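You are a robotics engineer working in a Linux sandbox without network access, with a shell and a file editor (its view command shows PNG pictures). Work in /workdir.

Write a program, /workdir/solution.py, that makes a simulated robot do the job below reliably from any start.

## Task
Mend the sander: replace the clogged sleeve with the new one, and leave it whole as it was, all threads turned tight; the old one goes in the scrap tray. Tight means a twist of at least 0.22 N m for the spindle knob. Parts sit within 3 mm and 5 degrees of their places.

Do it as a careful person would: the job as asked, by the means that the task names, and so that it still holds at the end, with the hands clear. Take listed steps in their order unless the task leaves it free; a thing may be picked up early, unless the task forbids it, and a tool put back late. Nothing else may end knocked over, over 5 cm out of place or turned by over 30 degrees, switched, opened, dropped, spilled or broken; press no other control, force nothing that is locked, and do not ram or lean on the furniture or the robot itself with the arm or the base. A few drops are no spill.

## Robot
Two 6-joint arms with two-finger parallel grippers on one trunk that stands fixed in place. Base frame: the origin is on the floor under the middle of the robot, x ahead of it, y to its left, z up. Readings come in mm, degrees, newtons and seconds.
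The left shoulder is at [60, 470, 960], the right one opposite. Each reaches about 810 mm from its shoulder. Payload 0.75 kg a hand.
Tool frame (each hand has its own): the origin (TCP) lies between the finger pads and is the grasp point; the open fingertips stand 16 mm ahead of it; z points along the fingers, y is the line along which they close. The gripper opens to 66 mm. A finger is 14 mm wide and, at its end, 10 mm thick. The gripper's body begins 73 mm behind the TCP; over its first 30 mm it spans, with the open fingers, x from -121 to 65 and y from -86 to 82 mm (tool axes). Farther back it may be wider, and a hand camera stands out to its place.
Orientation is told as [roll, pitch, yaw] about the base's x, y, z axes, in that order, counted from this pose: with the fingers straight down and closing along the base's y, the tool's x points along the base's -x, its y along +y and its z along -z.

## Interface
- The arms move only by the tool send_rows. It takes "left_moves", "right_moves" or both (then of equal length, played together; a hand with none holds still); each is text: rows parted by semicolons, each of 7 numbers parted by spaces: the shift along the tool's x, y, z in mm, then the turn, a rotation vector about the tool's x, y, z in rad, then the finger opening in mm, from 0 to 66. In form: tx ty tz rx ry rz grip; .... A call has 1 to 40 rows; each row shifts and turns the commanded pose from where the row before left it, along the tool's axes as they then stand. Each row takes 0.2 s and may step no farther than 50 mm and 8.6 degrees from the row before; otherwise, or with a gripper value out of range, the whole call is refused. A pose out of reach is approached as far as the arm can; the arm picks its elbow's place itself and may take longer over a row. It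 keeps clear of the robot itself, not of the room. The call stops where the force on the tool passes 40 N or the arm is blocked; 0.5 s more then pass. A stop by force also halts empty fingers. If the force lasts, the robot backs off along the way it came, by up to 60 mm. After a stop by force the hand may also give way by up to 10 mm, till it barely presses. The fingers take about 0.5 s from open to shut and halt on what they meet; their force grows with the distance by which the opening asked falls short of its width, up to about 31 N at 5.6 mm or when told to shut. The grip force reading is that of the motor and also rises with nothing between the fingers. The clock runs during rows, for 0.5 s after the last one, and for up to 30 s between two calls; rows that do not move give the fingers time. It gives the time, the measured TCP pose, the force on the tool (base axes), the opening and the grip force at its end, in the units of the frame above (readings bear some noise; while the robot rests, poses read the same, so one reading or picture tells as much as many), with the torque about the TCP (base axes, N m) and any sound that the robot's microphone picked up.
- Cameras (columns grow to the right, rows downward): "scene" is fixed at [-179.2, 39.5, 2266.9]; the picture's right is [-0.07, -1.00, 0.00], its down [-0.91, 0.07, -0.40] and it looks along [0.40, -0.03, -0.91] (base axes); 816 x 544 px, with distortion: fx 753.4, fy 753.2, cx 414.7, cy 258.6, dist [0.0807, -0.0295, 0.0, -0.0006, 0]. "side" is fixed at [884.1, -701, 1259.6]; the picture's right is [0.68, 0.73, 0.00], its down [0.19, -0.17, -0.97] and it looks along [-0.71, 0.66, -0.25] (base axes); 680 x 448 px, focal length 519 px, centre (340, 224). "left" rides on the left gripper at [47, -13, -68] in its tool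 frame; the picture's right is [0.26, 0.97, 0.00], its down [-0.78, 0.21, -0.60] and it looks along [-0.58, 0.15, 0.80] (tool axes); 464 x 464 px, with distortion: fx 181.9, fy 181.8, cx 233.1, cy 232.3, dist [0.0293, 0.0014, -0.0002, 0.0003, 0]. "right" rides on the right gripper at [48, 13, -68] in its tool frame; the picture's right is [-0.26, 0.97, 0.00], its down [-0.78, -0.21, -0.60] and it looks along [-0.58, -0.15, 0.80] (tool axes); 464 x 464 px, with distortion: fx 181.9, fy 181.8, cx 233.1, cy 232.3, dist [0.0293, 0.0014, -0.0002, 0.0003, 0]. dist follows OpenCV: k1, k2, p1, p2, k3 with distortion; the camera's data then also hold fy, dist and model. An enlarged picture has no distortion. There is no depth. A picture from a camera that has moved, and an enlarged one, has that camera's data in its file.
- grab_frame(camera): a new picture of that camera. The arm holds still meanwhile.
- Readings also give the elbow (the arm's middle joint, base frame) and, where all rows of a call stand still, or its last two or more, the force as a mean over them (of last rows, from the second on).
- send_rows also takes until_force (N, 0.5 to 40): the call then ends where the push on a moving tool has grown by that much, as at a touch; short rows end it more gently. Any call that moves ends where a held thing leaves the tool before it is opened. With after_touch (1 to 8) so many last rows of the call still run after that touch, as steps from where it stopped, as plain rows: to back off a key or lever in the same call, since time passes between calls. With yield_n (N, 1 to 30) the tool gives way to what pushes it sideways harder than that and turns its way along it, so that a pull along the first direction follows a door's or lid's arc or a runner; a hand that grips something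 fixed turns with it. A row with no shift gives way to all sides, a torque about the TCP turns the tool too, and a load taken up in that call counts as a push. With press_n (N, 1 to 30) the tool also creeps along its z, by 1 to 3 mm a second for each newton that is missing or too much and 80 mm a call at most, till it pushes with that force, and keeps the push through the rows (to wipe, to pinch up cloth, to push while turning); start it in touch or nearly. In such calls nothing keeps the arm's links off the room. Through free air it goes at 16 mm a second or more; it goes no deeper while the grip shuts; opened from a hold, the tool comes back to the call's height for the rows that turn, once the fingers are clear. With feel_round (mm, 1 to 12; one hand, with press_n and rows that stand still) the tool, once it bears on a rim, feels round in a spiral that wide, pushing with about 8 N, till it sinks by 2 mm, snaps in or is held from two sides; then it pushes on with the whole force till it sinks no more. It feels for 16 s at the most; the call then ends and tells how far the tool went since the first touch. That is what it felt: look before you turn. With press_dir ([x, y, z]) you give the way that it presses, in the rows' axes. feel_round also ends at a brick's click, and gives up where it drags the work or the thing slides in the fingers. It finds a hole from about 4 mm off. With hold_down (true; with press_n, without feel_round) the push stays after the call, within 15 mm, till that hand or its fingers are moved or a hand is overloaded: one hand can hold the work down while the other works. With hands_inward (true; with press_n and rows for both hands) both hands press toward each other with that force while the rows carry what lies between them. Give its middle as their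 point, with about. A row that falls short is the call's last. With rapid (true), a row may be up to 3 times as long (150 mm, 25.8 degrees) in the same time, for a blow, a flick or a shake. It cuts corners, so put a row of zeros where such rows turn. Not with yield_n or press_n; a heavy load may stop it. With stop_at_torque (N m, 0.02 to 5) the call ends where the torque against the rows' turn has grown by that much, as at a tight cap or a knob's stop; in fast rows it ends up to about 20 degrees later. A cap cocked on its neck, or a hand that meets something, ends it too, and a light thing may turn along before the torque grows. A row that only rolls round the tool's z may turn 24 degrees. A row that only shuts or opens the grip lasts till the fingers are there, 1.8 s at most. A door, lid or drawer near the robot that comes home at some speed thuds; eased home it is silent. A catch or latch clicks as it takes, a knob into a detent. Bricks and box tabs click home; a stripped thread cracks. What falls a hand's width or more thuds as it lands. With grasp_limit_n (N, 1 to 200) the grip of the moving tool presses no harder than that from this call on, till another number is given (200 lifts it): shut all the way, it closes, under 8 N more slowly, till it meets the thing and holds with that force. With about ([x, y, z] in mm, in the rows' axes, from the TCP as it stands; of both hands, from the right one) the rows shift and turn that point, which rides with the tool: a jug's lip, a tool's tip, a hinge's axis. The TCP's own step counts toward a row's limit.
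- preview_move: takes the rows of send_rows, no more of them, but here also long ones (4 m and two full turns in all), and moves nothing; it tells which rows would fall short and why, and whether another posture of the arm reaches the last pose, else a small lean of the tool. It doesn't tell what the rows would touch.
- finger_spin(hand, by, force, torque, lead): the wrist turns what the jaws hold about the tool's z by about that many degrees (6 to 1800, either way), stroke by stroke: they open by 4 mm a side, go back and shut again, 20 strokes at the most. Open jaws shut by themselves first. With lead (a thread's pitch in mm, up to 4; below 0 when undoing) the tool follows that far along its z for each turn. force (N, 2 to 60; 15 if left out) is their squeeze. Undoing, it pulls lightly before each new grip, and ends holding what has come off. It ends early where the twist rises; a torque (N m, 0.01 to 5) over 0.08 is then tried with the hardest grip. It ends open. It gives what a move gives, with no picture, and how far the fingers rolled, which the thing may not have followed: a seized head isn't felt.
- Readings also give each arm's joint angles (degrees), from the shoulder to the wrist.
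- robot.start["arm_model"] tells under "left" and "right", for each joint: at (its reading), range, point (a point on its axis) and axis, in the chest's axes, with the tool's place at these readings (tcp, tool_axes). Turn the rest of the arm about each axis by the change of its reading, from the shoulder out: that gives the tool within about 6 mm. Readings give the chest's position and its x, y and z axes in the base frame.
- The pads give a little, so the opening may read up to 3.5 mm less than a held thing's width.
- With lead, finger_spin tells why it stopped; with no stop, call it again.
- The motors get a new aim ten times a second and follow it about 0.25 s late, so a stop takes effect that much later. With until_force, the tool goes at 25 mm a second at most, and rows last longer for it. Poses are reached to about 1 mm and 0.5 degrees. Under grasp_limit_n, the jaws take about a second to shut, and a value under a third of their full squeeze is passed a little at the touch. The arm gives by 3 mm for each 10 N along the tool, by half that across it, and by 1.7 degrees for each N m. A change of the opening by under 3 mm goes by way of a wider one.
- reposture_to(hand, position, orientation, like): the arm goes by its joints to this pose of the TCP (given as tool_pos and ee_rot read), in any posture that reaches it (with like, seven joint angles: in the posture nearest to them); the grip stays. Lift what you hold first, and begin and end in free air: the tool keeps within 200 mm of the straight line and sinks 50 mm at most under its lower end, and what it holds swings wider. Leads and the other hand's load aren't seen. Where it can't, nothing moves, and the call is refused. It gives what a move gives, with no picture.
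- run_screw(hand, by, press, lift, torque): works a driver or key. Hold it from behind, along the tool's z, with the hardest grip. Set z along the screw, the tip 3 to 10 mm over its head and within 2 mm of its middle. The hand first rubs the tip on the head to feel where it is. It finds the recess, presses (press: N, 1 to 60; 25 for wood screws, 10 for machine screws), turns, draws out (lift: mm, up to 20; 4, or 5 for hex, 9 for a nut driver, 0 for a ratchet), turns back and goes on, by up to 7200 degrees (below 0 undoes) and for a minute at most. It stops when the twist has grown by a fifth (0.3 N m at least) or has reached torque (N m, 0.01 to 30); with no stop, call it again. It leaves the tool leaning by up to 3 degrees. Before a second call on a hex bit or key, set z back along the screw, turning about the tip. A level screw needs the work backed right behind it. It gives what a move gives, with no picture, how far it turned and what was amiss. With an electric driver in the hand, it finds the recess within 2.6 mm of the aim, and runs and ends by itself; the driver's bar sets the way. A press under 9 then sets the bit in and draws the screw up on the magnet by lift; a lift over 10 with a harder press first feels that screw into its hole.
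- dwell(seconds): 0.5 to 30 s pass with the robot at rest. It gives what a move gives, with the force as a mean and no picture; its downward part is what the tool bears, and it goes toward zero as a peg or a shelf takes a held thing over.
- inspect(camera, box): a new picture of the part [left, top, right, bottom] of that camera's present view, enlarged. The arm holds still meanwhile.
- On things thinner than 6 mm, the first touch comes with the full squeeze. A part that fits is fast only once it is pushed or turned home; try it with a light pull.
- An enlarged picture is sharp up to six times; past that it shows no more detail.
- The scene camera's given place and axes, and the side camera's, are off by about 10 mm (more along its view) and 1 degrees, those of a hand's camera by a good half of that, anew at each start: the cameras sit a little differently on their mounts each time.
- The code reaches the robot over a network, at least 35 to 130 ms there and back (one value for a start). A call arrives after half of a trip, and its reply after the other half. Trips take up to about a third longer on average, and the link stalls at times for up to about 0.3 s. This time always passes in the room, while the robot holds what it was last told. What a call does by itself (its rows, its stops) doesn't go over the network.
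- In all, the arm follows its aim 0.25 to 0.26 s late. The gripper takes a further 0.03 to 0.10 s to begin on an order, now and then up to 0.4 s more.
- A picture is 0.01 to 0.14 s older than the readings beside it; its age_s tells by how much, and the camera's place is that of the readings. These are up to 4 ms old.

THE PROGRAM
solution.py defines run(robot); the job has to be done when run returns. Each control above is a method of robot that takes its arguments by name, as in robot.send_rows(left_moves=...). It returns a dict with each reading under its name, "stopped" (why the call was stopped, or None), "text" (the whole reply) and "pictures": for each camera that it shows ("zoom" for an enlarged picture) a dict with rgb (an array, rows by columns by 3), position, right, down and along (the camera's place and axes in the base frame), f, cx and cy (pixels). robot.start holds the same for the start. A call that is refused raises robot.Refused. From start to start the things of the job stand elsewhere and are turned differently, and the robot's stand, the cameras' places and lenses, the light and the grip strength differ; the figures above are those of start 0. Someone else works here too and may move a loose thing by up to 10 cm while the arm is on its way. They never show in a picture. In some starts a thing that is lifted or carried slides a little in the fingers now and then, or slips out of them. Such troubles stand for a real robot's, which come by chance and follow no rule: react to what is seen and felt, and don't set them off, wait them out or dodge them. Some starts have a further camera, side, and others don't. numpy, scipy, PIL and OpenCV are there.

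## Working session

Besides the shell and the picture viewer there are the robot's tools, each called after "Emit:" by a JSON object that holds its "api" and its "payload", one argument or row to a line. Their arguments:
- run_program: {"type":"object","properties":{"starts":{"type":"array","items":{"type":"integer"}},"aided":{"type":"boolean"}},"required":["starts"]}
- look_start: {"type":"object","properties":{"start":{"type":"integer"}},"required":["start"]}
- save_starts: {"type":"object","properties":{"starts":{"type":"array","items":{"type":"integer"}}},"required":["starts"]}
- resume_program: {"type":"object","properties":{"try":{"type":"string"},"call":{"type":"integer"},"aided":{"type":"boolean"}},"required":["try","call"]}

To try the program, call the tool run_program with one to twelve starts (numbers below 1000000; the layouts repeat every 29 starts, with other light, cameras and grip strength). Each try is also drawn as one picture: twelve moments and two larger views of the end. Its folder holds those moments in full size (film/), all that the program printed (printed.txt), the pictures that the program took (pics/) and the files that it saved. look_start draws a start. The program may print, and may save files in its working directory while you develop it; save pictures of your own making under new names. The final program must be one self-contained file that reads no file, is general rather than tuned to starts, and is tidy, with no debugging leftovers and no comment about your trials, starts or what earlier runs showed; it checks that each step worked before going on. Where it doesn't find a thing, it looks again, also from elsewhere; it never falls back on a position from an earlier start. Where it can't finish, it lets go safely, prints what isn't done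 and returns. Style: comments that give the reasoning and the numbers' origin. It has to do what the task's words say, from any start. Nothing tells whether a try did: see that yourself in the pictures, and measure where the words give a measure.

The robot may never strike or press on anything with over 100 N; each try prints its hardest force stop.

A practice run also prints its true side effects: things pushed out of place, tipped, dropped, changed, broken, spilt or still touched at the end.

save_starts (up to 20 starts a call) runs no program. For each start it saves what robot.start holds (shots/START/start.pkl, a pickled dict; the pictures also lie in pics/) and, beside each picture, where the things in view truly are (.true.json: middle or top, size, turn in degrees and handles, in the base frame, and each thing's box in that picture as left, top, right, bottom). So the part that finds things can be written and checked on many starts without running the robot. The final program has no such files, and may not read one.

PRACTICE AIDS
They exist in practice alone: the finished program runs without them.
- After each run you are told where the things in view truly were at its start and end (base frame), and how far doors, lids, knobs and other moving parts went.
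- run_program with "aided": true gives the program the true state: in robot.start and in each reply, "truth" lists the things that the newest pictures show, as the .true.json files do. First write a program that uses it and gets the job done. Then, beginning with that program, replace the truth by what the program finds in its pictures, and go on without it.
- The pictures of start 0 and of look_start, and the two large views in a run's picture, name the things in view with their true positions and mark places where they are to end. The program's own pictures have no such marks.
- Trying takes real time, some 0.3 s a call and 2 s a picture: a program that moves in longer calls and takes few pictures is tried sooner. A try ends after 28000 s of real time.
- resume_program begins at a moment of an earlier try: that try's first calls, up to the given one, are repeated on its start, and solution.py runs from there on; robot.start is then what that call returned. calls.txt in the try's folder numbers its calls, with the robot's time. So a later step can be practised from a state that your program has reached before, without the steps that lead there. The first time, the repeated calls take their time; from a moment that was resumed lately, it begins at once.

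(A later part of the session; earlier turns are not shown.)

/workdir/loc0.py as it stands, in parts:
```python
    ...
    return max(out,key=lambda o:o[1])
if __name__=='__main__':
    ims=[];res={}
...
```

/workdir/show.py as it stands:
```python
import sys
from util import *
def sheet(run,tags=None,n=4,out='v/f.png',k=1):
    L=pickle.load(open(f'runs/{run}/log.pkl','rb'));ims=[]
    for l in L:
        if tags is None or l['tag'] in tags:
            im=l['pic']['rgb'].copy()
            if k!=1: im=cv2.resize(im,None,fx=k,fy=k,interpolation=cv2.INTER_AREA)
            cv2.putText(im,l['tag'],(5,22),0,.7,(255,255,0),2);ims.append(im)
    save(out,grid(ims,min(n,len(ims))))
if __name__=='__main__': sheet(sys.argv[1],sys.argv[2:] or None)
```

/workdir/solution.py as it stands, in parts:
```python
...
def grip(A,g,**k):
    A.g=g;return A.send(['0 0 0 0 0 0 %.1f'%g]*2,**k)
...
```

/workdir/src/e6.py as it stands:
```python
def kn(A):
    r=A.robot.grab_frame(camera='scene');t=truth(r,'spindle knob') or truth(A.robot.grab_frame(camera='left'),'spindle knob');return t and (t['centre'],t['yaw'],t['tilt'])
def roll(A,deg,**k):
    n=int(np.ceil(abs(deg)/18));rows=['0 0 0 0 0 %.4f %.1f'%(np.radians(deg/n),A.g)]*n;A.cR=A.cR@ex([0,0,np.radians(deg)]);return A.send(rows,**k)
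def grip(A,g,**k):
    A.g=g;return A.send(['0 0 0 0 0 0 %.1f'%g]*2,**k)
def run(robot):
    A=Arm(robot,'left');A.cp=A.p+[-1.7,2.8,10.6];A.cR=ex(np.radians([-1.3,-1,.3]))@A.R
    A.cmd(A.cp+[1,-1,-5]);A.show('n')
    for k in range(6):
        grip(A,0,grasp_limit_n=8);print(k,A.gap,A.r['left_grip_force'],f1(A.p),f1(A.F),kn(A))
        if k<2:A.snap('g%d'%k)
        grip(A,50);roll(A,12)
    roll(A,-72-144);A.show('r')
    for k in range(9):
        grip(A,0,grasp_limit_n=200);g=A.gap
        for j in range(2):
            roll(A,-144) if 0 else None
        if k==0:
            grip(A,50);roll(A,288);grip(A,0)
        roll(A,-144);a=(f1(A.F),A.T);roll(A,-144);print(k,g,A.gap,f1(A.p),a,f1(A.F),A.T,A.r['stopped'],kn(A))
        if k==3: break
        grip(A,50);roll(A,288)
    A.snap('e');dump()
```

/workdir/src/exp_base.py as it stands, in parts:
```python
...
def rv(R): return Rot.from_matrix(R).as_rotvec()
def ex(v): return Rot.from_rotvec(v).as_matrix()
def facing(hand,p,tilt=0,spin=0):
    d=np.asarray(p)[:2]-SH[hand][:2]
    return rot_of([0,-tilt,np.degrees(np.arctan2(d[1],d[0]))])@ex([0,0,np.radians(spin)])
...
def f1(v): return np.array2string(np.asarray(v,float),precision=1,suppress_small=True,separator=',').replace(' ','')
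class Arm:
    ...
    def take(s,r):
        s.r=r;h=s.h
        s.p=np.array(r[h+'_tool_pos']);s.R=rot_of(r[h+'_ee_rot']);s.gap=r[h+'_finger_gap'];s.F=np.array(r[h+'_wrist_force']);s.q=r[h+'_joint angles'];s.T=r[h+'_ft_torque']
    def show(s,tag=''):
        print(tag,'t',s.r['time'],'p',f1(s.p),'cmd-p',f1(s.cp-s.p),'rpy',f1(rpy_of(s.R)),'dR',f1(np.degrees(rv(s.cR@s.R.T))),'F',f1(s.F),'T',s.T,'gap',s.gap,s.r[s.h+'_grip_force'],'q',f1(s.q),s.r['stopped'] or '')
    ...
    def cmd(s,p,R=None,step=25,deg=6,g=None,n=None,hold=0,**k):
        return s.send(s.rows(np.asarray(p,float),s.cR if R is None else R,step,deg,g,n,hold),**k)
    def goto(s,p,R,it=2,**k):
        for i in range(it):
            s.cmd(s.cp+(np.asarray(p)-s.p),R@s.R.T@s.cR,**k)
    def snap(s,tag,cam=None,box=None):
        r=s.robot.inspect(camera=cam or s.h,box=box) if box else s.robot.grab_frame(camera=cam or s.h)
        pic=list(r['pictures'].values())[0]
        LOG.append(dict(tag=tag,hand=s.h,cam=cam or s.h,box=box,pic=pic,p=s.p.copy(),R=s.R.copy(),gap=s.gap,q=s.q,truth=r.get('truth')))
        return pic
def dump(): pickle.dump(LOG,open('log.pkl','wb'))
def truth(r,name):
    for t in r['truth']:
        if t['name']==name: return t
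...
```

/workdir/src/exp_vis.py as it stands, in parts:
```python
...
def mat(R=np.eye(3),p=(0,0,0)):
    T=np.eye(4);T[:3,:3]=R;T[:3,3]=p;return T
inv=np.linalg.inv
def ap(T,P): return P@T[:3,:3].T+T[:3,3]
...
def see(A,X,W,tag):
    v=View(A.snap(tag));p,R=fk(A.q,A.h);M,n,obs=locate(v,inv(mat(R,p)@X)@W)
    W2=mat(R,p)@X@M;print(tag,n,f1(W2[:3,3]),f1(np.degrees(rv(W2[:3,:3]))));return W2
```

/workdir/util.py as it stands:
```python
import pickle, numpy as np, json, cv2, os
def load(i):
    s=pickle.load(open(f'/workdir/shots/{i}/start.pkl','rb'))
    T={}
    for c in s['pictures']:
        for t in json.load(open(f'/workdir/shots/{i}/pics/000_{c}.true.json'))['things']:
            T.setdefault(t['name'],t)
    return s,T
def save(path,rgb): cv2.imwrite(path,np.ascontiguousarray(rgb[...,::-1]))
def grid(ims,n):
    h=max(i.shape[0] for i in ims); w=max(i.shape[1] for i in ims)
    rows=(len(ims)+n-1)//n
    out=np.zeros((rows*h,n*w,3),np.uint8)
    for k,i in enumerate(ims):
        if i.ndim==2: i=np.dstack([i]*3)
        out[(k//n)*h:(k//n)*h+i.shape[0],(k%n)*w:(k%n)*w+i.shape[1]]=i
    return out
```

Emit:
{"api": "resume_program", "payload": {
  "try": "008_start0",
  "call": 8,
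  "aided": true
}}

```text
start 0: the program ran to its end; ended at 87 s after 54 calls; force stops 0; side effects: ss knob is still touched; picture: runs/009_start0/film.png
truly, at the start (base frame, mm): spindle sander middle [357.0, 145.0, 984.0], turned -98.0 degrees; new sleeve middle [510.0, -16.0, 926.0], turned -87.0 degrees; drum washer middle [357.0, 145.0, 1047.0], turned -98.0 degrees; spacer collar middle [357.0, 145.0, 1059.0], turned -98.0 degrees; spindle knob middle [357.0, 145.0, 1076.0], turned -98.0 degrees; clogged sleeve middle [357.0, 145.0, 1004.0], turned -98.0 degrees; tray top [445.0, -232.0, 892.0], turned -83.0 degrees; scrap tray middle [445.0, -232.0, 903.0], turned -83.0 degrees; hand brush middle [590.0, -650.0, 939.0], turned -85.0 degrees
truly, at the end (base frame, mm): spindle sander middle [357.0, 145.0, 984.0], turned -98.0 degrees; new sleeve middle [510.0, -16.0, 926.0], turned -87.0 degrees; drum washer middle [357.0, 145.0, 1048.0], turned -98.0 degrees; spacer collar middle [357.0, 145.0, 1059.0], turned -98.0 degrees; spindle knob middle [357.0, 145.0, 1080.0], turned -20.0 degrees; clogged sleeve middle [357.0, 145.0, 1004.0], turned -98.0 degrees; tray top [445.0, -232.0, 892.0], turned -83.0 degrees; scrap tray middle [445.0, -232.0, 903.0], turned -83.0 degrees; hand brush middle [590.0, -650.0, 939.0], turned -85.0 degrees
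n t 9.8 p [355.,135.9,1080.5] cmd-p [0.4,2.9,10.2] rpy [1.2,-3.4,-47.8] dR [-1.2,-0.9,0.3] F [3.4,-3.7,2.5] T [0.01, 0.07, -0.01] gap 66.0 0.1 q [49.1,15.8,0.,65.,-1.3,96.,1.2] 
0 38.2 6.2 [356.,135.6,1080.8] [2.8,-2.5,1.4] ([357.0, 145.0, 1076.0], -98.0, 0)
1 36.6 5.1 [355.8,135.8,1080.8] [3.3,-2.2,0.9] ([357.0, 145.0, 1076.0], -98.0, 0)
2 38.1 7.8 [355.6,136.3,1080.9] [0.7,-1.9,-1.5] ([357.0, 145.0, 1076.0], -98.0, 0)
3 37.7 7.2 [356.,136.5,1081.9] [0.4,-0.7,0.4] ([357.0, 145.0, 1076.0], -98.0, 0)
4 36.8 5.2 [356.7,135.4,1082.4] [0.7,-0.6,-0.1] ([357.0, 145.0, 1076.0], -98.0, 0)
5 38.1 8.2 [355.5,135.8,1083.6] [-0.7,0.1,0.3] ([357.0, 145.0, 1076.0], -98.0, 0)
r t 39.3 p [354.5,136.1,1081.5] cmd-p [0.9,2.7,9.2] rpy [-3.,1.8,96.1] dR [-1.5,-0.9,0.4] F [0.9,-1.2,-0.2] T [-0.02, 0.05, -0.01] gap 50.2 0.0 q [49.1,15.5,0.,65.5,-1.4,95.8,145.] 
0 37.3 37.1 [355.4,136.9,1083.2] ('[3.8,-4.5,-0.2]', [0.14, 0.04, -0.07]) [0.3,-0.1,-0.3] [0.02, 0.13, -0.02] None ([357.0, 145.0, 1077.0], -168.0, 0)
1 37.3 37.2 [356.,137.,1083.7] ('[0.3,-0.7,-0.4]', [0.16, -0.15, -0.03]) [-2.1,-0.4,-0.1] [0.13, -0.16, -0.02] None ([357.0, 145.0, 1078.0], 121.0, 0)
2 37.4 37.4 [356.1,137.9,1083.8] ('[2.,-3.9,0.7]', [0.21, -0.06, -0.02]) [-0.2,0.4,0.5] [0.06, 0.09, -0.02] None ([357.0, 145.0, 1079.0], 50.0, 0)
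3 36.9 36.6 [356.,137.8,1084.6] ('[4.2,-3.9,1.6]', [0.18, 0.0, -0.05]) [0.1,-0.6,1.] [0.04, -0.05, -0.05] None ([357.0, 145.0, 1080.0], -20.0, 0)
```

```bash
cd /workdir && sed -n '1,/^def run/p' src/e6.py | sed '$d' > src/exp_2.py && cat > src/e7.py <<'E'
def extra(r): return [(k,r[k]) for k in r if not k.startswith(('left','right','chest','text','truth','pictures'))]
def run(robot):
    A=Arm(robot,'left');A.g=0
    for k in range(10):
        r=robot.finger_spin(hand='left',by=-360,lead=-1.25,force=20,torque=.6);A.take(r);print(extra(r),f1(A.p),A.gap,A.q[6],kn(A))
        if A.gap<41: break
    print(r['text'][-300:])
    A.snap('e');A.snap('ez',box=[116,116,348,348]);A.snap('s','side',[440,160,540,260]);dump()
E
cat src/exp_base.py src/exp_vis.py src/exp_2.py src/e7.py > solution.py && python -c "import solution"
```

```text
(no output)
```

Emit:
{"api": "resume_program", "payload": {
  "try": "009_start0",
  "call": 54,
  "aided": true
}}

```text
start 0: the program ran to its end; ended at 270 s after 13 calls; force stops 0; side effects: ss knob is still touched; picture: runs/010_start0/film.png
truly, at the start (base frame, mm): spindle sander middle [357.0, 145.0, 984.0], turned -98.0 degrees; new sleeve middle [510.0, -16.0, 926.0], turned -87.0 degrees; drum washer middle [357.0, 145.0, 1047.0], turned -98.0 degrees; spacer collar middle [357.0, 145.0, 1059.0], turned -98.0 degrees; spindle knob middle [357.0, 145.0, 1076.0], turned -98.0 degrees; clogged sleeve middle [357.0, 145.0, 1004.0], turned -98.0 degrees; tray top [445.0, -232.0, 892.0], turned -83.0 degrees; scrap tray middle [445.0, -232.0, 903.0], turned -83.0 degrees; hand brush middle [590.0, -650.0, 939.0], turned -85.0 degrees
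truly, at the end (base frame, mm): spindle sander middle [357.0, 145.0, 984.0], turned -98.0 degrees; new sleeve middle [510.0, -16.0, 926.0], turned -87.0 degrees; drum washer middle [357.0, 145.0, 1048.0], turned -98.0 degrees; spacer collar middle [357.0, 145.0, 1059.0], turned -98.0 degrees; spindle knob middle [358.0, 145.0, 1089.0], turned 57.0 degrees; clogged sleeve middle [357.0, 145.0, 1004.0], turned -98.0 degrees; tray top [445.0, -232.0, 892.0], turned -83.0 degrees; scrap tray middle [445.0, -232.0, 903.0], turned -83.0 degrees; hand brush middle [590.0, -650.0, 939.0], turned -85.0 degrees
[('stopped', None), ('time', 109.5), ('fingers rolled', -360.0), ('strokes', 3)] [355.7,137.5,1085.4] 56.8 144.0 ([357.0, 145.0, 1080.0], 52.0, 0)
[('stopped', None), ('time', 144.8), ('fingers rolled', -360.0), ('strokes', 3)] [355.9,137.2,1087.1] 56.3 143.1 ([357.0, 145.0, 1081.0], 55.0, 0)
[('stopped', None), ('time', 187.0), ('fingers rolled', -360.0), ('strokes', 3)] [355.2,136.1,1087.3] 66.0 144.8 ([357.0, 145.0, 1083.0], 56.0, 0)
[('stopped', None), ('time', 235.8), ('fingers rolled', -360.0), ('strokes', 4)] [357.2,137.3,1097.6] 55.4 152.3 ([358.0, 145.0, 1083.0], 55.0, 0)
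[('stopped', 'it has come off its thread and is still held'), ('time', 269.4), ('fingers rolled', -360.0), ('strokes', 3)] [355.1,136.6,1112.4] 37.3 152.3 ([357.0, 146.0, 1090.0], 57.0, 1)
rip_force: 0.1
right_joint angles: [-0.1, -18.9, 0.0, 90.9, -0.1, 109.1, 0.2]
right_elbow: [20.4, -471.1, 1264.5]
chest position: [0.4, -0.5, 960.7]
chest axes: [[1.0, 0.0, 0.0], [0.0, 1.0, 0.0], [0.0, 0.0, 1.0]]
fingers rolled: -360.0
strokes: 3
stopped: it has come off its thread and is still held
```

```bash
cd /workdir; python show.py 010_start0
```

```text
(no output)
```

View /workdir/v/f.png

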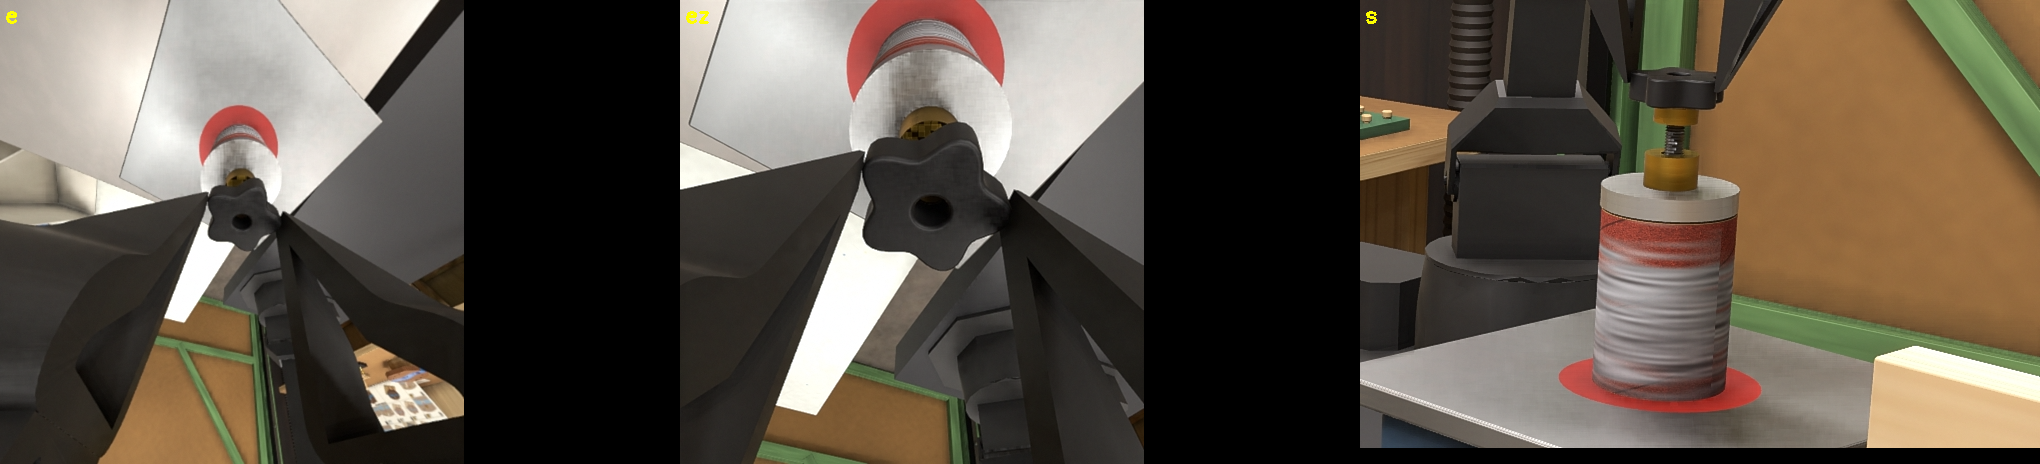

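```bash
cd /workdir && cat runs/010_start0/calls.txt | tail -8; cat >> src/exp_2.py <<'E'
def extra(r): return [(k,r[k]) for k in r if not k.startswith(('left','right','chest','text','truth','pictures'))]
X=np.array([[0.258,-0.783,-0.566,44.883],[0.966,0.215,0.142,-15.726],[0.011,-0.584,0.812,-63.599],[0,0,0,1]]);X[:3,:3]=Rot.from_matrix(X[:3,:3]).as_matrix()
def tr(A,*names):
    r=A.robot.grab_frame(camera='scene');r2=A.robot.grab_frame(camera='left');out=[]
    for n in names:
        t=truth(r,n) or truth(r2,n);out.append(t and (n,t['centre'],t['yaw'],t['tilt']))
    print(out)
def lev(W): return W[:3,:3]@ex([0,0,-rv(W[:3,:3])[2]])
def side(A,tag): A.snap(tag,'side',[420,150,560,290])
ZB=[116,116,348,348]
E
cat > src/e8.py <<'E'
def run(robot):
    A=Arm(robot,'left');A.g=0;A.cp=A.p+[0,2,10]
    W=mat(ex(np.radians([-2.3,-3.3,-5.])),[361.6,133.2,966.]);S=W[:3,3]
    grip(A,0,grasp_limit_n=200)
    A.cmd(A.cp+25*Z);A.show('up')
    P=ap(W,np.array([-71,71,0.]))
    A.goto(P+160*W[:3,2],lev(W)@facing('left',P,0,-90),1);A.snap('k1');W=see(A,X,W,'k2');P=ap(W,np.array([-71,71,0.]))
    A.goto(P+50*W[:3,2],lev(W)@facing('left',P,0,-90),2);A.snap('k3')
    A.cmd(A.cp-35*W[:3,2],step=3,until_force=4);A.show('touch');print(ap(inv(W),A.p));tr(A,'spindle knob');side(A,'s1')
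    grip(A,60);A.cmd(A.cp+30*Z);A.snap('k4');A.snap('k4z',box=ZB);A.cmd(A.cp+130*Z);tr(A,'spindle knob')
    def over(z,back,tilt,tag,g=None):
        R=lev(W)@facing('left',S,tilt);A.goto(ap(W,z*Z)-back*R[:,2],R,1,g=g);A.show(tag);return see(A,X,W,tag)
    W=over(102,50,25,'c1',50);A.snap('c1z',box=ZB)
    W=over(102,20,25,'c2');A.snap('c2z',box=ZB)
    W=over(104,0,25,'c3');print(ap(inv(W),A.p));side(A,'s2')
    grip(A,0);A.show('collar');A.cmd(A.cp+45*W[:3,2],step=5);A.show('up');A.snap('c4');A.snap('c4z',box=ZB);side(A,'s3');tr(A,'spacer collar')
    P=ap(W,np.array([0,78,0.]));R=lev(W)@facing('left',P,25)
    A.goto(P+140*W[:3,2],R,1);A.goto(P+40*W[:3,2],R,1);A.snap('c5')
    A.cmd(A.cp-35*W[:3,2],step=3,until_force=4);A.show('touch');print(ap(inv(W),A.p));grip(A,50);A.cmd(A.cp+30*Z);A.snap('c6');A.snap('c6z',box=ZB);A.cmd(A.cp+130*Z);tr(A,'spacer collar')
    W=over(95,40,25,'w1',66);A.snap('w1z',box=ZB)
    dump();print(W.round(3).tolist(),f1(A.cp-A.p))
E
cat src/exp_base.py src/exp_vis.py src/exp_2.py src/e8.py > solution.py && python -c "import solution"
```

```text
60 187.2 s grab_frame
61 235.8 s finger_spin
62 235.9 s grab_frame
63 269.4 s finger_spin
64 269.6 s grab_frame
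65 269.7 s grab_frame
66 269.8 s inspect
67 270.0 s inspect
```

Emit:
{"api": "resume_program", "payload": {
  "try": "010_start0",
  "call": 63,
  "aided": true
}}

```text
start 0: the program ran to its end; ended at 300 s after 49 calls; force stops 0; side effects: none; picture: runs/011_start0/film.png
truly, at the start (base frame, mm): spindle sander middle [357.0, 145.0, 984.0], turned -98.0 degrees; new sleeve middle [510.0, -16.0, 926.0], turned -87.0 degrees; drum washer middle [357.0, 145.0, 1047.0], turned -98.0 degrees; spacer collar middle [357.0, 145.0, 1059.0], turned -98.0 degrees; spindle knob middle [357.0, 145.0, 1076.0], turned -98.0 degrees; clogged sleeve middle [357.0, 145.0, 1004.0], turned -98.0 degrees; tray top [445.0, -232.0, 892.0], turned -83.0 degrees; scrap tray middle [445.0, -232.0, 903.0], turned -83.0 degrees; hand brush middle [590.0, -650.0, 939.0], turned -85.0 degrees
truly, at the end (base frame, mm): spindle sander middle [357.0, 145.0, 984.0], turned -98.0 degrees; new sleeve middle [510.0, -16.0, 926.0], turned -87.0 degrees; drum washer middle [358.0, 145.0, 1048.0], turned -97.0 degrees; spacer collar middle [366.0, 220.0, 973.0], turned -90.0 degrees; spindle knob middle [305.0, 220.0, 976.0], turned 4.0 degrees; clogged sleeve middle [357.0, 145.0, 1004.0], turned -98.0 degrees; tray top [445.0, -232.0, 892.0], turned -83.0 degrees; scrap tray middle [445.0, -232.0, 903.0], turned -83.0 degrees; hand brush middle [590.0, -650.0, 939.0], turned -85.0 degrees
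-0.7,107.2,140.1] 
k2 85 [366.2,133.7,971.] [-2.3,-2.7,-5.9]
touch t 266.2 p [304.,213.2,993.7] cmd-p [1.,2.8,-7.1] rpy [-4.,-0.2,43.5] dR [0.6,0.6,-0.] F [-0.5,0.6,-0.1] T [-0.04, -0.08, -0.01] gap 36.5 30.8 q [46.7,-2.,0.,105.6,-0.1,72.6,90.2] stopped in row 11 (left hand): the force on the tool changed by as much as was asked; the commanded pose now lies on the row's line, as far along as the tool got
[-68.79310447  71.72134786  28.78809494]
[('spindle knob', [305.0, 220.0, 976.0], 4.0, 2)]
[('spindle knob', [305.0, 220.0, 976.0], 4.0, 0)]
c1 t 276.1 p [347.1,151.1,1114.1] cmd-p [1.6,3.7,-5.7] rpy [0.9,-27.9,-48.7] dR [-0.6,-0.3,0.3] F [0.9,-3.1,1.6] T [0.06, 0.06, 0.02] gap 49.9 0.0 q [48.4,-4.2,0.,89.1,-0.9,67.2,0.1] 
c1 99 [359.3,131.8,971.6] [-2.4,-2.3,-5.1]
c2 t 277.6 p [348.8,146.5,1096.2] cmd-p [1.9,0.5,-10.9] rpy [0.1,-29.2,-47.7] dR [0.,0.4,-0.2] F [1.1,-0.1,0.2] T [0.08, 0.01, -0.02] gap 49.9 0.1 q [48.3,-4.2,0.,92.8,-0.4,62.4,0.6] 
c2 93 [359.9,133.5,970.6] [-2.2,-2.3,-5.4]
c3 t 279.7 p [354.1,137.3,1075.2] cmd-p [3.8,0.9,-11.7] rpy [-0.2,-28.4,-47.9] dR [0.4,0.3,-0.4] F [-0.5,0.1,0.8] T [0.02, 0.03, -0.03] gap 49.9 0.1 q [48.4,-2.,0.,94.1,0.,59.4,0.3] 
c3 89 [357.8,133.3,971.] [-2.4,-1.9,-5.6]
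[ -0.37615899  -0.42958546 104.32827958]
collar t 281.5 p [354.3,136.8,1074.8] cmd-p [3.6,1.4,-11.3] rpy [0.,-28.7,-48.1] dR [0.5,0.7,-0.3] F [-0.9,1.3,2.3] T [-0.1, 0.0, -0.01] gap 20.8 30.7 q [48.4,-2.,0.,94.2,-0.2,59.1,0.3] 
up t 284.1 p [352.,138.1,1111.4] cmd-p [4.5,2.,-3.] rpy [0.,-27.7,-48.3] dR [-0.3,-0.,-0.1] F [-1.9,1.8,-1.6] T [-0.06, -0.02, 0.0] gap 20.8 31.1 q [48.7,-1.6,0.,86.3,-0.2,67.8,0.5] 
[('spacer collar', [354.0, 146.0, 1097.0], -99.0, 1)]
touch t 291.6 p [365.1,213.4,988.9] cmd-p [0.5,3.4,-18.4] rpy [-0.7,-29.4,-39.9] dR [0.5,0.5,0.1] F [0.2,-0.2,1.1] T [-0.02, -0.1, -0.03] gap 20.8 31.4 q [39.8,-7.7,0.,117.7,1.1,40.7,-0.9] stopped in row 12 (left hand): the force on the tool changed by as much as was asked; the commanded pose now lies on the row's line, as far along as the tool got
[ 0.17966893 79.71565892 21.043642  ]
[('spacer collar', [366.0, 220.0, 973.0], -90.0, 0)]
w1 t 299.8 p [341.6,151.8,1100.6] cmd-p [2.4,-0.7,-20.4] rpy [-0.1,-28.4,-48.2] dR [0.3,0.2,0.] F [1.2,-1.3,0.8] T [0.02, 0.08, 0.01] gap 66.2 0.1 q [48.6,-5.3,0.,92.9,-0.1,64.1,0.4] 
w1 104 [359.5,132.8,971.3] [-2.4,-2.1,-5.2]
[[0.995, 0.092, -0.034, 359.458], [-0.09, 0.995, 0.044, 132.846], [0.038, -0.04, 0.998, 971.303], [0.0, 0.0, 0.0, 1.0]] [2.4,-0.7,-20.4]
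```

```bash
cd /workdir; python -c "
from show import *
sheet('011_start0',None,6,k=.7)"; head -c 2500 runs/011_start0/printed.txt
```

```text
up t 256.9 p [353.3,138.3,1125.9] cmd-p [4.6,1.1,8.6] rpy [-2.1,1.4,91.6] dR [0.3,0.1,-0.] F [-2.6,3.4,-2.2] T [-0.03, -0.03, -0.04] gap 36.5 31.2 q [48.8,18.8,0.,51.5,-0.7,107.2,140.1] 
k2 85 [366.2,133.7,971.] [-2.3,-2.7,-5.9]
touch t 266.2 p [304.,213.2,993.7] cmd-p [1.,2.8,-7.1] rpy [-4.,-0.2,43.5] dR [0.6,0.6,-0.] F [-0.5,0.6,-0.1] T [-0.04, -0.08, -0.01] gap 36.5 30.8 q [46.7,-2.,0.,105.6,-0.1,72.6,90.2] stopped in row 11 (left hand): the force on the tool changed by as much as was asked; the commanded pose now lies on the row's line, as far along as the tool got
[-68.79310447  71.72134786  28.78809494]
[('spindle knob', [305.0, 220.0, 976.0], 4.0, 2)]
[('spindle knob', [305.0, 220.0, 976.0], 4.0, 0)]
c1 t 276.1 p [347.1,151.1,1114.1] cmd-p [1.6,3.7,-5.7] rpy [0.9,-27.9,-48.7] dR [-0.6,-0.3,0.3] F [0.9,-3.1,1.6] T [0.06, 0.06, 0.02] gap 49.9 0.0 q [48.4,-4.2,0.,89.1,-0.9,67.2,0.1] 
c1 99 [359.3,131.8,971.6] [-2.4,-2.3,-5.1]
c2 t 277.6 p [348.8,146.5,1096.2] cmd-p [1.9,0.5,-10.9] rpy [0.1,-29.2,-47.7] dR [0.,0.4,-0.2] F [1.1,-0.1,0.2] T [0.08, 0.01, -0.02] gap 49.9 0.1 q [48.3,-4.2,0.,92.8,-0.4,62.4,0.6] 
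c2 93 [359.9,133.5,970.6] [-2.2,-2.3,-5.4]
c3 t 279.7 p [354.1,137.3,1075.2] cmd-p [3.8,0.9,-11.7] rpy [-0.2,-28.4,-47.9] dR [0.4,0.3,-0.4] F [-0.5,0.1,0.8] T [0.02, 0.03, -0.03] gap 49.9 0.1 q [48.4,-2.,0.,94.1,0.,59.4,0.3] 
c3 89 [357.8,133.3,971.] [-2.4,-1.9,-5.6]
[ -0.37615899  -0.42958546 104.32827958]
collar t 281.5 p [354.3,136.8,1074.8] cmd-p [3.6,1.4,-11.3] rpy [0.,-28.7,-48.1] dR [0.5,0.7,-0.3] F [-0.9,1.3,2.3] T [-0.1, 0.0, -0.01] gap 20.8 30.7 q [48.4,-2.,0.,94.2,-0.2,59.1,0.3] 
up t 284.1 p [352.,138.1,1111.4] cmd-p [4.5,2.,-3.] rpy [0.,-27.7,-48.3] dR [-0.3,-0.,-0.1] F [-1.9,1.8,-1.6] T [-0.06, -0.02, 0.0] gap 20.8 31.1 q [48.7,-1.6,0.,86.3,-0.2,67.8,0.5] 
[('spacer collar', [354.0, 146.0, 1097.0], -99.0, 1)]
touch t 291.6 p [365.1,213.4,988.9] cmd-p [0.5,3.4,-18.4] rpy [-0.7,-29.4,-39.9] dR [0.5,0.5,0.1] F [0.2,-0.2,1.1] T [-0.02, -0.1, -0.03] gap 20.8 31.4 q [39.8,-7.7,0.,117.7,1.1,40.7,-0.9] stopped in row 12 (left hand): the force on the tool changed by as much as was asked; the commanded pose now lies on the row's line, as far along as the tool got
[ 0.17966893 79.71565892 21.043642  ]
[('spacer collar', [366.0, 220.0, 973.0], -90.0, 0)]
w1 t 299.8 p [341.6,151.8,1100.6] cmd-p [2.4,-0.7,-20.4] rpy [-0.1,-28.4,-48.2] dR [0.3,0.2,0.] F [1.2,-1.3,0.8] T [0.02, 0.08, 0.01] gap 66.2 0.1 q [48.6,-5.3,0.,92.9,-0.1,64.1,0.4] 
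w1 104 [359.5
```

View /workdir/v/f.png

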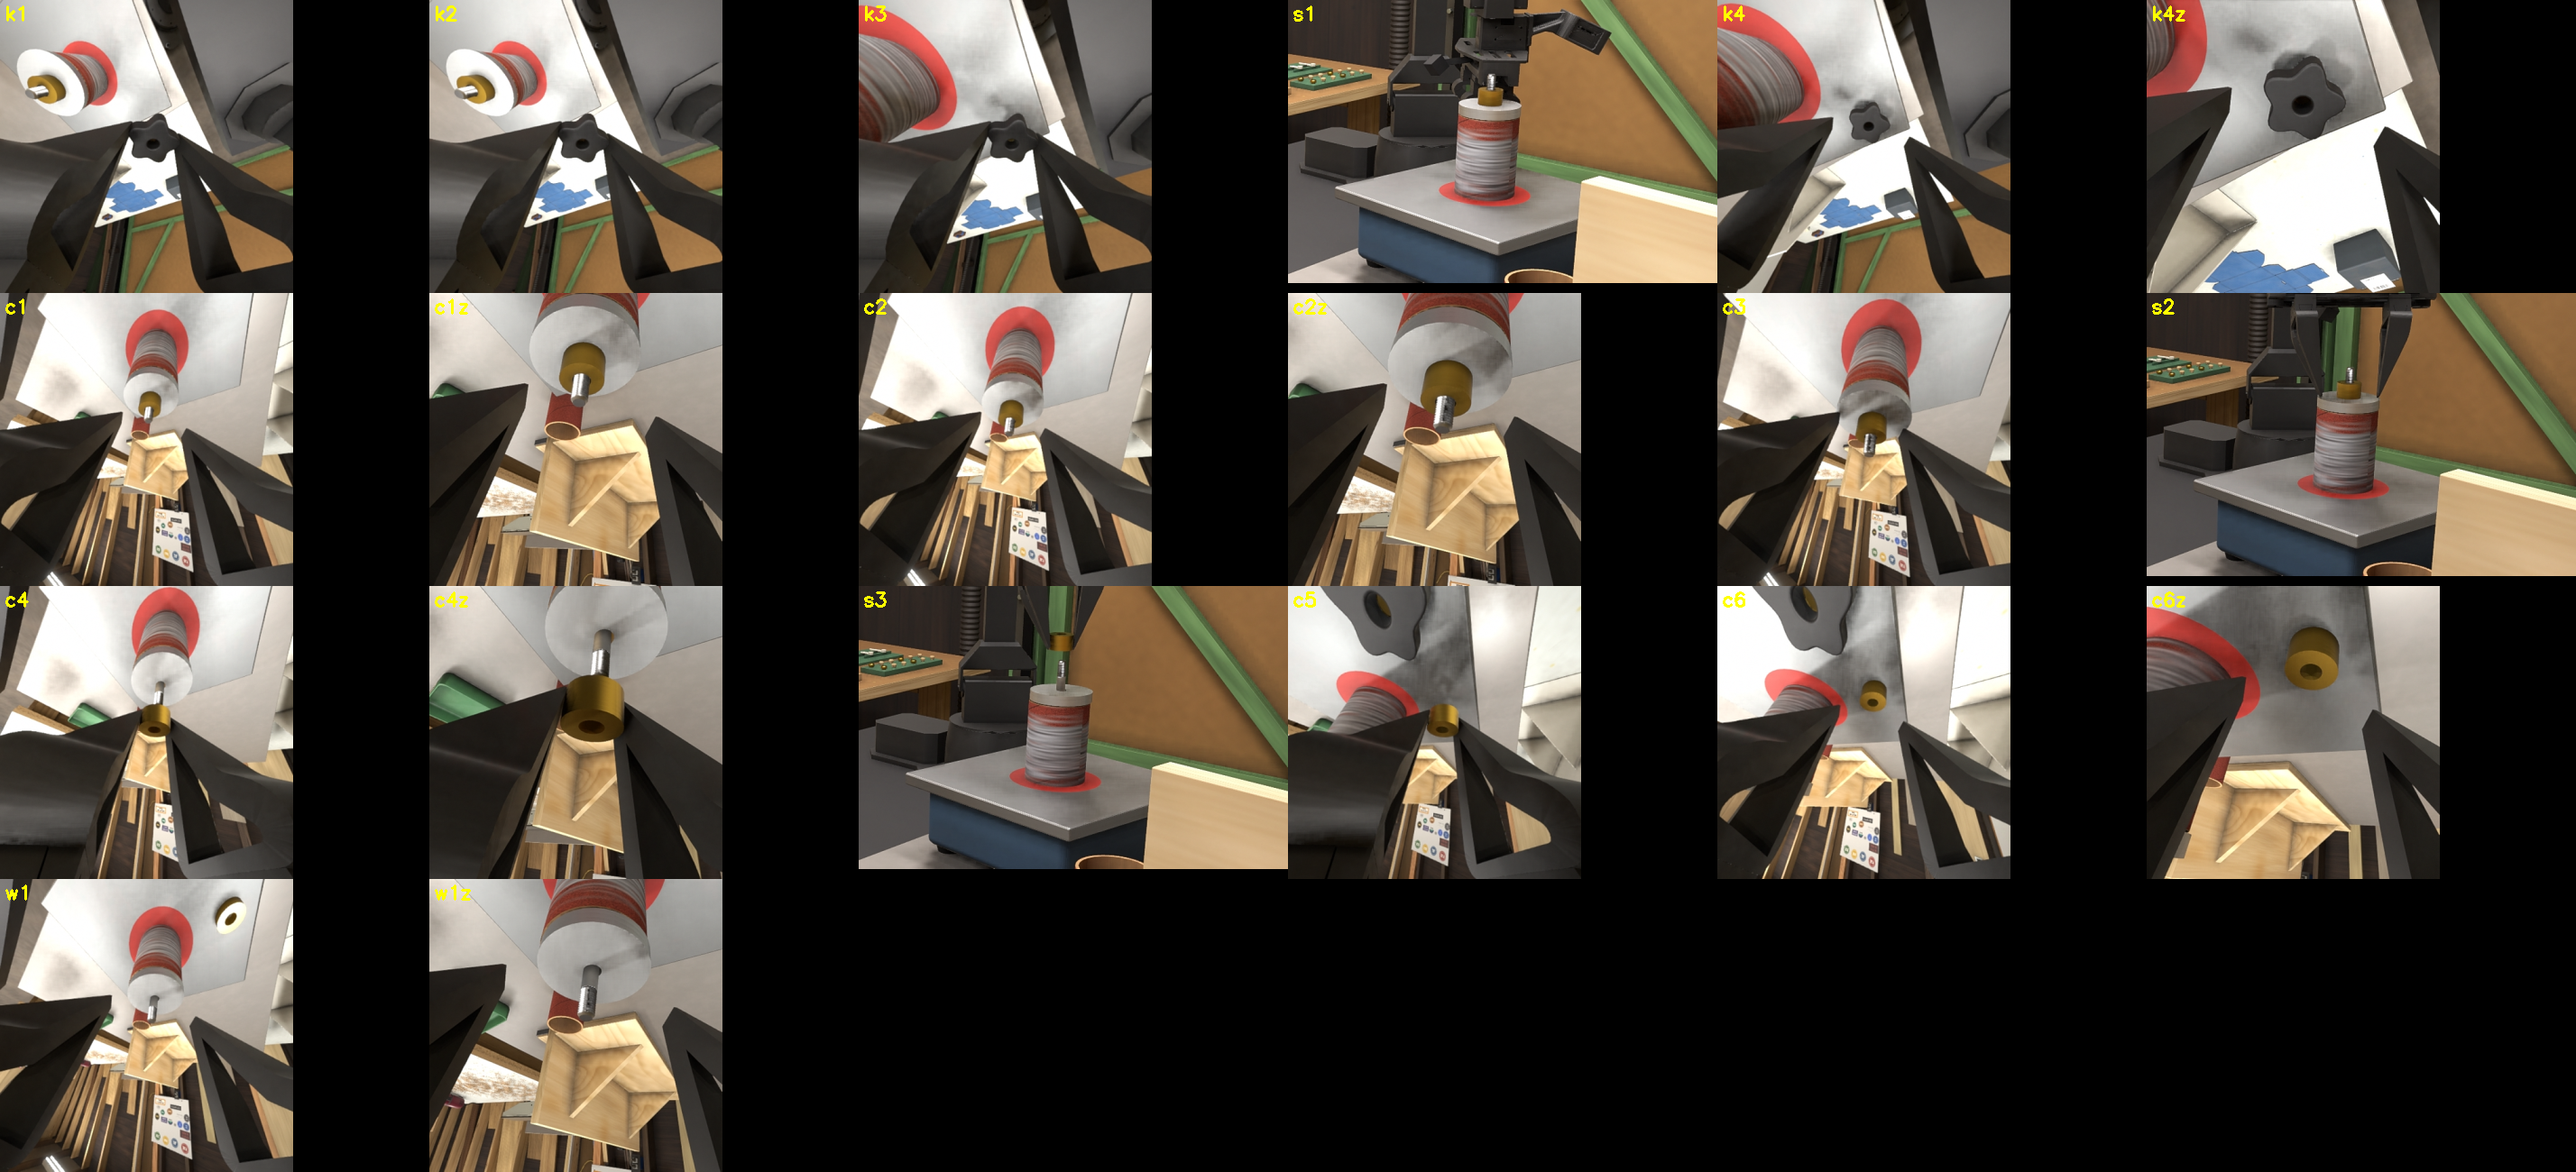

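```bash
cd /workdir && tail -3 runs/011_start0/calls.txt; cat > src/e9.py <<'E'
def run(robot):
    A=Arm(robot,'left');A.g=66;A.cp=A.p+[1,0,2]
    W=np.array([[0.995, 0.092, -0.034, 359.458], [-0.09, 0.995, 0.044, 132.846], [0.038, -0.04, 0.998, 971.303], [0.0, 0.0, 0.0, 1.0]]);W[:3,:3]=Rot.from_matrix(W[:3,:3]).as_matrix();S=W[:3,3]
    TIP=np.array([3.4,0,16])
    def over(z,back,tilt,tag,g=None):
        R=lev(W)@facing('left',S,tilt);A.goto(ap(W,z*Z)-R@(TIP+back*Z),R,1,g=g);return see(A,X,W,tag)
    def tip(): return f1(ap(inv(W),A.p+A.R@TIP))
    def down(d):
        A.cmd(A.cp-d*W[:3,2],step=3,until_force=4);A.cp=A.p-4*Z;print('touch',tip(),A.r['stopped'] is not None)
    W=over(81,15,25,'w2');W=over(81,0,25,'w3');print(tip());side(A,'s1')
    grip(A,0);A.show('washer');A.cmd(A.cp+60*W[:3,2],step=5);A.snap('w4');A.snap('w4z',box=ZB);side(A,'s2');tr(A,'drum washer','clogged sleeve')
    P=ap(W,np.array([64,64,0.]));R=lev(W)@facing('left',P,25)
    A.goto(P+150*W[:3,2]-R@TIP,R,1);A.goto(P+25*W[:3,2]-R@TIP,R,1);A.snap('w5')
    down(35);grip(A,66);A.cmd(A.cp+30*Z);A.snap('w6');A.cmd(A.cp+130*Z);tr(A,'drum washer')
    W=over(50,80,45,'v1',66);A.snap('v1z',box=ZB)
    W=over(45,40,45,'v2');A.snap('v2z',box=ZB)
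    W=over(45,0,45,'v3');print(tip());side(A,'s3')
    grip(A,0);A.show('sleeve')
    for k in range(5):
        A.cmd(A.cp+(10 if k<3 else 55)*W[:3,2],step=5);A.show('up');tr(A,'clogged sleeve')
    A.snap('v4');A.snap('v4z',box=ZB);A.snap('s4','side',[420,110,560,250])
    dump();print(W.round(3).tolist(),f1(A.cp-A.p))
E
cat src/exp_base.py src/exp_vis.py src/exp_2.py src/e9.py > solution.py && python -c "import solution"
```

```text
110 299.8 s send_rows
111 299.9 s grab_frame
112 300.4 s inspect
```

Emit:
{"api": "resume_program", "payload": {
  "try": "011_start0",
  "call": 112,
  "aided": true
}}

```text
start 0: the program crashed; ended at 299 s after 0 calls; force stops 0; side effects: none; picture: runs/012_start0/film.png
truly, at the start (base frame, mm): spindle sander middle [357.0, 145.0, 984.0], turned -98.0 degrees; new sleeve middle [510.0, -16.0, 926.0], turned -87.0 degrees; drum washer middle [357.0, 145.0, 1047.0], turned -98.0 degrees; spacer collar middle [357.0, 145.0, 1059.0], turned -98.0 degrees; spindle knob middle [357.0, 145.0, 1076.0], turned -98.0 degrees; clogged sleeve middle [357.0, 145.0, 1004.0], turned -98.0 degrees; tray top [445.0, -232.0, 892.0], turned -83.0 degrees; scrap tray middle [445.0, -232.0, 903.0], turned -83.0 degrees; hand brush middle [590.0, -650.0, 939.0], turned -85.0 degrees
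truly, at the end (base frame, mm): spindle sander middle [357.0, 145.0, 984.0], turned -98.0 degrees; new sleeve middle [510.0, -16.0, 926.0], turned -87.0 degrees; drum washer middle [358.0, 144.0, 1048.0], turned -98.0 degrees; spacer collar middle [367.0, 219.0, 973.0], turned -93.0 degrees; spindle knob middle [305.0, 221.0, 976.0], turned 5.0 degrees; clogged sleeve middle [357.0, 145.0, 1004.0], turned -98.0 degrees; tray top [445.0, -232.0, 892.0], turned -83.0 degrees; scrap tray middle [445.0, -232.0, 903.0], turned -83.0 degrees; hand brush middle [590.0, -650.0, 939.0], turned -85.0 degrees
Traceback (most recent call last):
  File "solution.py", line 234, in run
    A=Arm(robot,'left');A.g=66;A.cp=A.p+[1,0,2]
  File "solution.py", line 16, in __init__
    s.robot=robot;s.h=hand;s.take(robot.start);s.cp=s.p.copy();s.cR=s.R.copy();s.g=66 if s.gap>63 else s.gap
                           ~~~~~~^^^^^^^^^^^^^
  File "solution.py", line 19, in take
    s.p=np.array(r[h+'_tool_pos']);s.R=rot_of(r[h+'_ee_rot']);s.gap=r[h+'_finger_gap'];s.F=np.array(r[h+'_wrist_force']);s.q=r[h+'_joint angles'];s.T=r[h+'_ft_torque']
                 ~^^^^^^^^^^^^^^^
KeyError: 'left_tool_pos'
```

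```bash
cd /workdir; cat > show.py <<'E'
import sys
from util import *
def sheet(run,tags=None,n=4,out='v/f.png',k=1):
    L=pickle.load(open(f'runs/{run}/log.pkl','rb'));ims=[]
    for l in L:
        if tags is None or l['tag'] in tags:
            im=l['pic']['rgb'].copy();w=im.shape[1]
            if w>464: im=im[:464,(w-464)//2:(w+464)//2].copy()
            if k!=1: im=cv2.resize(im,None,fx=k,fy=k,interpolation=cv2.INTER_AREA)
            cv2.putText(im,l['tag'],(5,22),0,.7,(255,255,0),2);ims.append(im)
    save(out,grid(ims,min(n,len(ims))))
if __name__=='__main__': sheet(sys.argv[1],sys.argv[2:] or None)
E
python -c "
from show import *
sheet('012_start0','s1 w4 w4z s2 w6 v1 v1z v2z v3 v4 v4z s4'.split(),4,k=.85)"
```

```text
Traceback (most recent call last):
  File "<string>", line 3, in <module>
    sheet('012_start0','s1 w4 w4z s2 w6 v1 v1z v2z v3 v4 v4z s4'.split(),4,k=.85)
    ~~~~~^^^^^^^^^^^^^^^^^^^^^^^^^^^^^^^^^^^^^^^^^^^^^^^^^^^^^^^^^^^^^^^^^^^^^^^^
  File "/workdir/show.py", line 4, in sheet
    L=pickle.load(open(f'runs/{run}/log.pkl','rb'));ims=[]
                  ~~~~^^^^^^^^^^^^^^^^^^^^^^^^^^^^
FileNotFoundError: [Errno 2] No such file or directory: 'runs/012_start0/log.pkl'
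```

```bash
cd /workdir && sed -i "s/s.h=hand;s.take(robot.start);/s.h=hand;s.take(robot.start if hand+'_tool_pos' in robot.start else robot.dwell(seconds=.5));/" src/exp_base.py && cat src/exp_base.py src/exp_vis.py src/exp_2.py src/e9.py > solution.py && python -c "import solution"
```

```text
(no output)
```

Emit:
{"api": "resume_program", "payload": {
  "try": "011_start0",
  "call": 112,
  "aided": true
}}

```text
start 0: the program ran to its end; ended at 340 s after 51 calls; force stops 0; side effects: ss worn is still touched; picture: runs/013_start0/film.png
truly, at the start (base frame, mm): spindle sander middle [357.0, 145.0, 984.0], turned -98.0 degrees; new sleeve middle [510.0, -16.0, 926.0], turned -87.0 degrees; drum washer middle [357.0, 145.0, 1047.0], turned -98.0 degrees; spacer collar middle [357.0, 145.0, 1059.0], turned -98.0 degrees; spindle knob middle [357.0, 145.0, 1076.0], turned -98.0 degrees; clogged sleeve middle [357.0, 145.0, 1004.0], turned -98.0 degrees; tray top [445.0, -232.0, 892.0], turned -83.0 degrees; scrap tray middle [445.0, -232.0, 903.0], turned -83.0 degrees; hand brush middle [590.0, -650.0, 939.0], turned -85.0 degrees
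truly, at the end (base frame, mm): spindle sander middle [357.0, 145.0, 984.0], turned -98.0 degrees; new sleeve middle [510.0, -16.0, 926.0], turned -87.0 degrees; drum washer middle [432.0, 196.0, 970.0], turned -86.0 degrees; spacer collar middle [367.0, 219.0, 973.0], turned -94.0 degrees; spindle knob middle [305.0, 221.0, 976.0], turned 5.0 degrees; clogged sleeve middle [359.0, 148.0, 1139.0], turned -98.0 degrees; tray top [445.0, -232.0, 892.0], turned -83.0 degrees; scrap tray middle [445.0, -232.0, 903.0], turned -83.0 degrees; hand brush middle [590.0, -650.0, 939.0], turned -85.0 degrees
w2 98 [358.9,133.6,971.2] [-2.4,-2.1,-5.2]
w3 96 [358.1,134.3,971.] [-2.,-1.8,-5.7]
[-1.1,1.5,74.7]
washer t 305.6 p [351.9,142.2,1061.] cmd-p [1.9,-0.5,8.6] rpy [-0.4,-28.1,-48.1] dR [0.2,-0.2,-0.2] F [-0.7,0.9,1.9] T [0.0, 0.05, -0.02] gap 54.0 31.6 q [48.2,-2.6,0.,97.3,0.4,57.2,-0.3] 
[('drum washer', [356.0, 147.0, 1101.0], -98.0, 1), ('clogged sleeve', [357.0, 145.0, 1004.0], -98.0, 0)]
touch [66.8,62.3,2.5] True
[('drum washer', [433.0, 196.0, 970.0], -86.0, 0)]
v1 106 [357.6,135.,976.8] [-2.4,-1.3,-5.9]
v2 94 [356.3,136.2,975.8] [-2.5,-1.3,-6.]
v3 75 [353.9,137.7,974.7] [-2.4,-1.4,-6.2]
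[2.,1.7,42.8]
sleeve t 328.7 p [349.3,145.3,1029.6] cmd-p [5.,-1.8,-2.8] rpy [-1.5,-47.5,-47.4] dR [-0.4,-0.4,0.6] F [-3.1,2.8,-0.7] T [-0.02, 0.02, -0.04] gap 52.5 30.0 q [47.8,-10.2,0.,119.9,3.1,22.9,-2.6] 
up t 329.9 p [347.5,144.9,1030.8] cmd-p [6.6,-1.,6.] rpy [-1.3,-46.6,-47.8] dR [-1.1,-0.9,0.8] F [3.7,-5.3,-10.1] T [-0.19, -0.27, -0.02] gap 52.5 29.3 q [47.8,-10.2,0.,119.2,2.9,24.5,-2.6] 
[('clogged sleeve', [357.0, 145.0, 1005.0], -99.0, 0)]
up t 331.6 p [348.2,143.9,1035.] cmd-p [5.7,0.4,11.8] rpy [-1.2,-45.6,-47.9] dR [-1.9,-1.5,0.8] F [2.9,-5.5,-10.9] T [-0.23, -0.28, 0.01] gap 52.5 29.8 q [47.9,-10.2,0.,117.9,2.7,26.7,-2.5] 
[('clogged sleeve', [357.0, 145.0, 1009.0], -99.0, 0)]
up t 333.1 p [347.6,144.7,1039.3] cmd-p [6.1,0.,17.4] rpy [-1.1,-45.,-47.9] dR [-2.4,-1.9,0.8] F [1.2,-3.8,-12.1] T [-0.17, -0.28, 0.0] gap 52.5 29.6 q [47.9,-10.2,0.,116.5,2.5,28.9,-2.3] 
[('clogged sleeve', [357.0, 145.0, 1014.0], -99.0, 0)]
up t 336.4 p [349.4,144.8,1094.1] cmd-p [3.1,2.3,17.6] rpy [-1.6,-44.7,-47.5] dR [-2.4,-2.4,0.7] F [1.9,-2.6,-12.8] T [-0.16, -0.11, 0.02] gap 52.3 29.2 q [47.6,-12.1,0.,107.9,2.4,39.5,-1.8] 
[('clogged sleeve', [357.0, 145.0, 1068.0], -99.0, 0)]
up t 339.8 p [351.1,148.4,1166.] cmd-p [0.2,1.1,0.6] rpy [-1.5,-47.2,-47.] dR [-0.6,-0.6,0.1] F [0.3,0.6,-1.6] T [-0.09, -0.03, 0.0] gap 51.2 25.5 q [47.2,-13.3,0.,96.7,1.9,49.7,-1.2] 
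[('clogged sleeve', [359.0, 148.0, 1139.0], -98.0, 2)]
[[0.994, 0.109, -0.021, 353.931], [-0.108, 0.993, 0.043, 137.702], [0.026, -0.041, 0.999, 974.735], [0.0, 0.0, 0.0, 1.0]] [0.2,1.1,0.6]
```

```bash
cd /workdir; python -c "
from show import *
sheet('013_start0','s1 w4 w4z s2 w6 v1 v1z v2z v3 v4 v4z s4'.split(),4,k=.85)"; head -c 1200 runs/013_start0/printed.txt
```

```text
w2 98 [358.9,133.6,971.2] [-2.4,-2.1,-5.2]
w3 96 [358.1,134.3,971.] [-2.,-1.8,-5.7]
[-1.1,1.5,74.7]
washer t 305.6 p [351.9,142.2,1061.] cmd-p [1.9,-0.5,8.6] rpy [-0.4,-28.1,-48.1] dR [0.2,-0.2,-0.2] F [-0.7,0.9,1.9] T [0.0, 0.05, -0.02] gap 54.0 31.6 q [48.2,-2.6,0.,97.3,0.4,57.2,-0.3] 
[('drum washer', [356.0, 147.0, 1101.0], -98.0, 1), ('clogged sleeve', [357.0, 145.0, 1004.0], -98.0, 0)]
touch [66.8,62.3,2.5] True
[('drum washer', [433.0, 196.0, 970.0], -86.0, 0)]
v1 106 [357.6,135.,976.8] [-2.4,-1.3,-5.9]
v2 94 [356.3,136.2,975.8] [-2.5,-1.3,-6.]
v3 75 [353.9,137.7,974.7] [-2.4,-1.4,-6.2]
[2.,1.7,42.8]
sleeve t 328.7 p [349.3,145.3,1029.6] cmd-p [5.,-1.8,-2.8] rpy [-1.5,-47.5,-47.4] dR [-0.4,-0.4,0.6] F [-3.1,2.8,-0.7] T [-0.02, 0.02, -0.04] gap 52.5 30.0 q [47.8,-10.2,0.,119.9,3.1,22.9,-2.6] 
up t 329.9 p [347.5,144.9,1030.8] cmd-p [6.6,-1.,6.] rpy [-1.3,-46.6,-47.8] dR [-1.1,-0.9,0.8] F [3.7,-5.3,-10.1] T [-0.19, -0.27, -0.02] gap 52.5 29.3 q [47.8,-10.2,0.,119.2,2.9,24.5,-2.6] 
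[('clogged sleeve', [357.0, 145.0, 1005.0], -99.0, 0)]
up t 331.6 p [348.2,143.9,1035.] cmd-p [5.7,0.4,11.8] rpy [-1.2,-45.6,-47.9] dR [-1.9,-1.5,0.8] F [2.9,-5.5,-10.9] T [-0.23, -0.28, 0.01] gap 52
```

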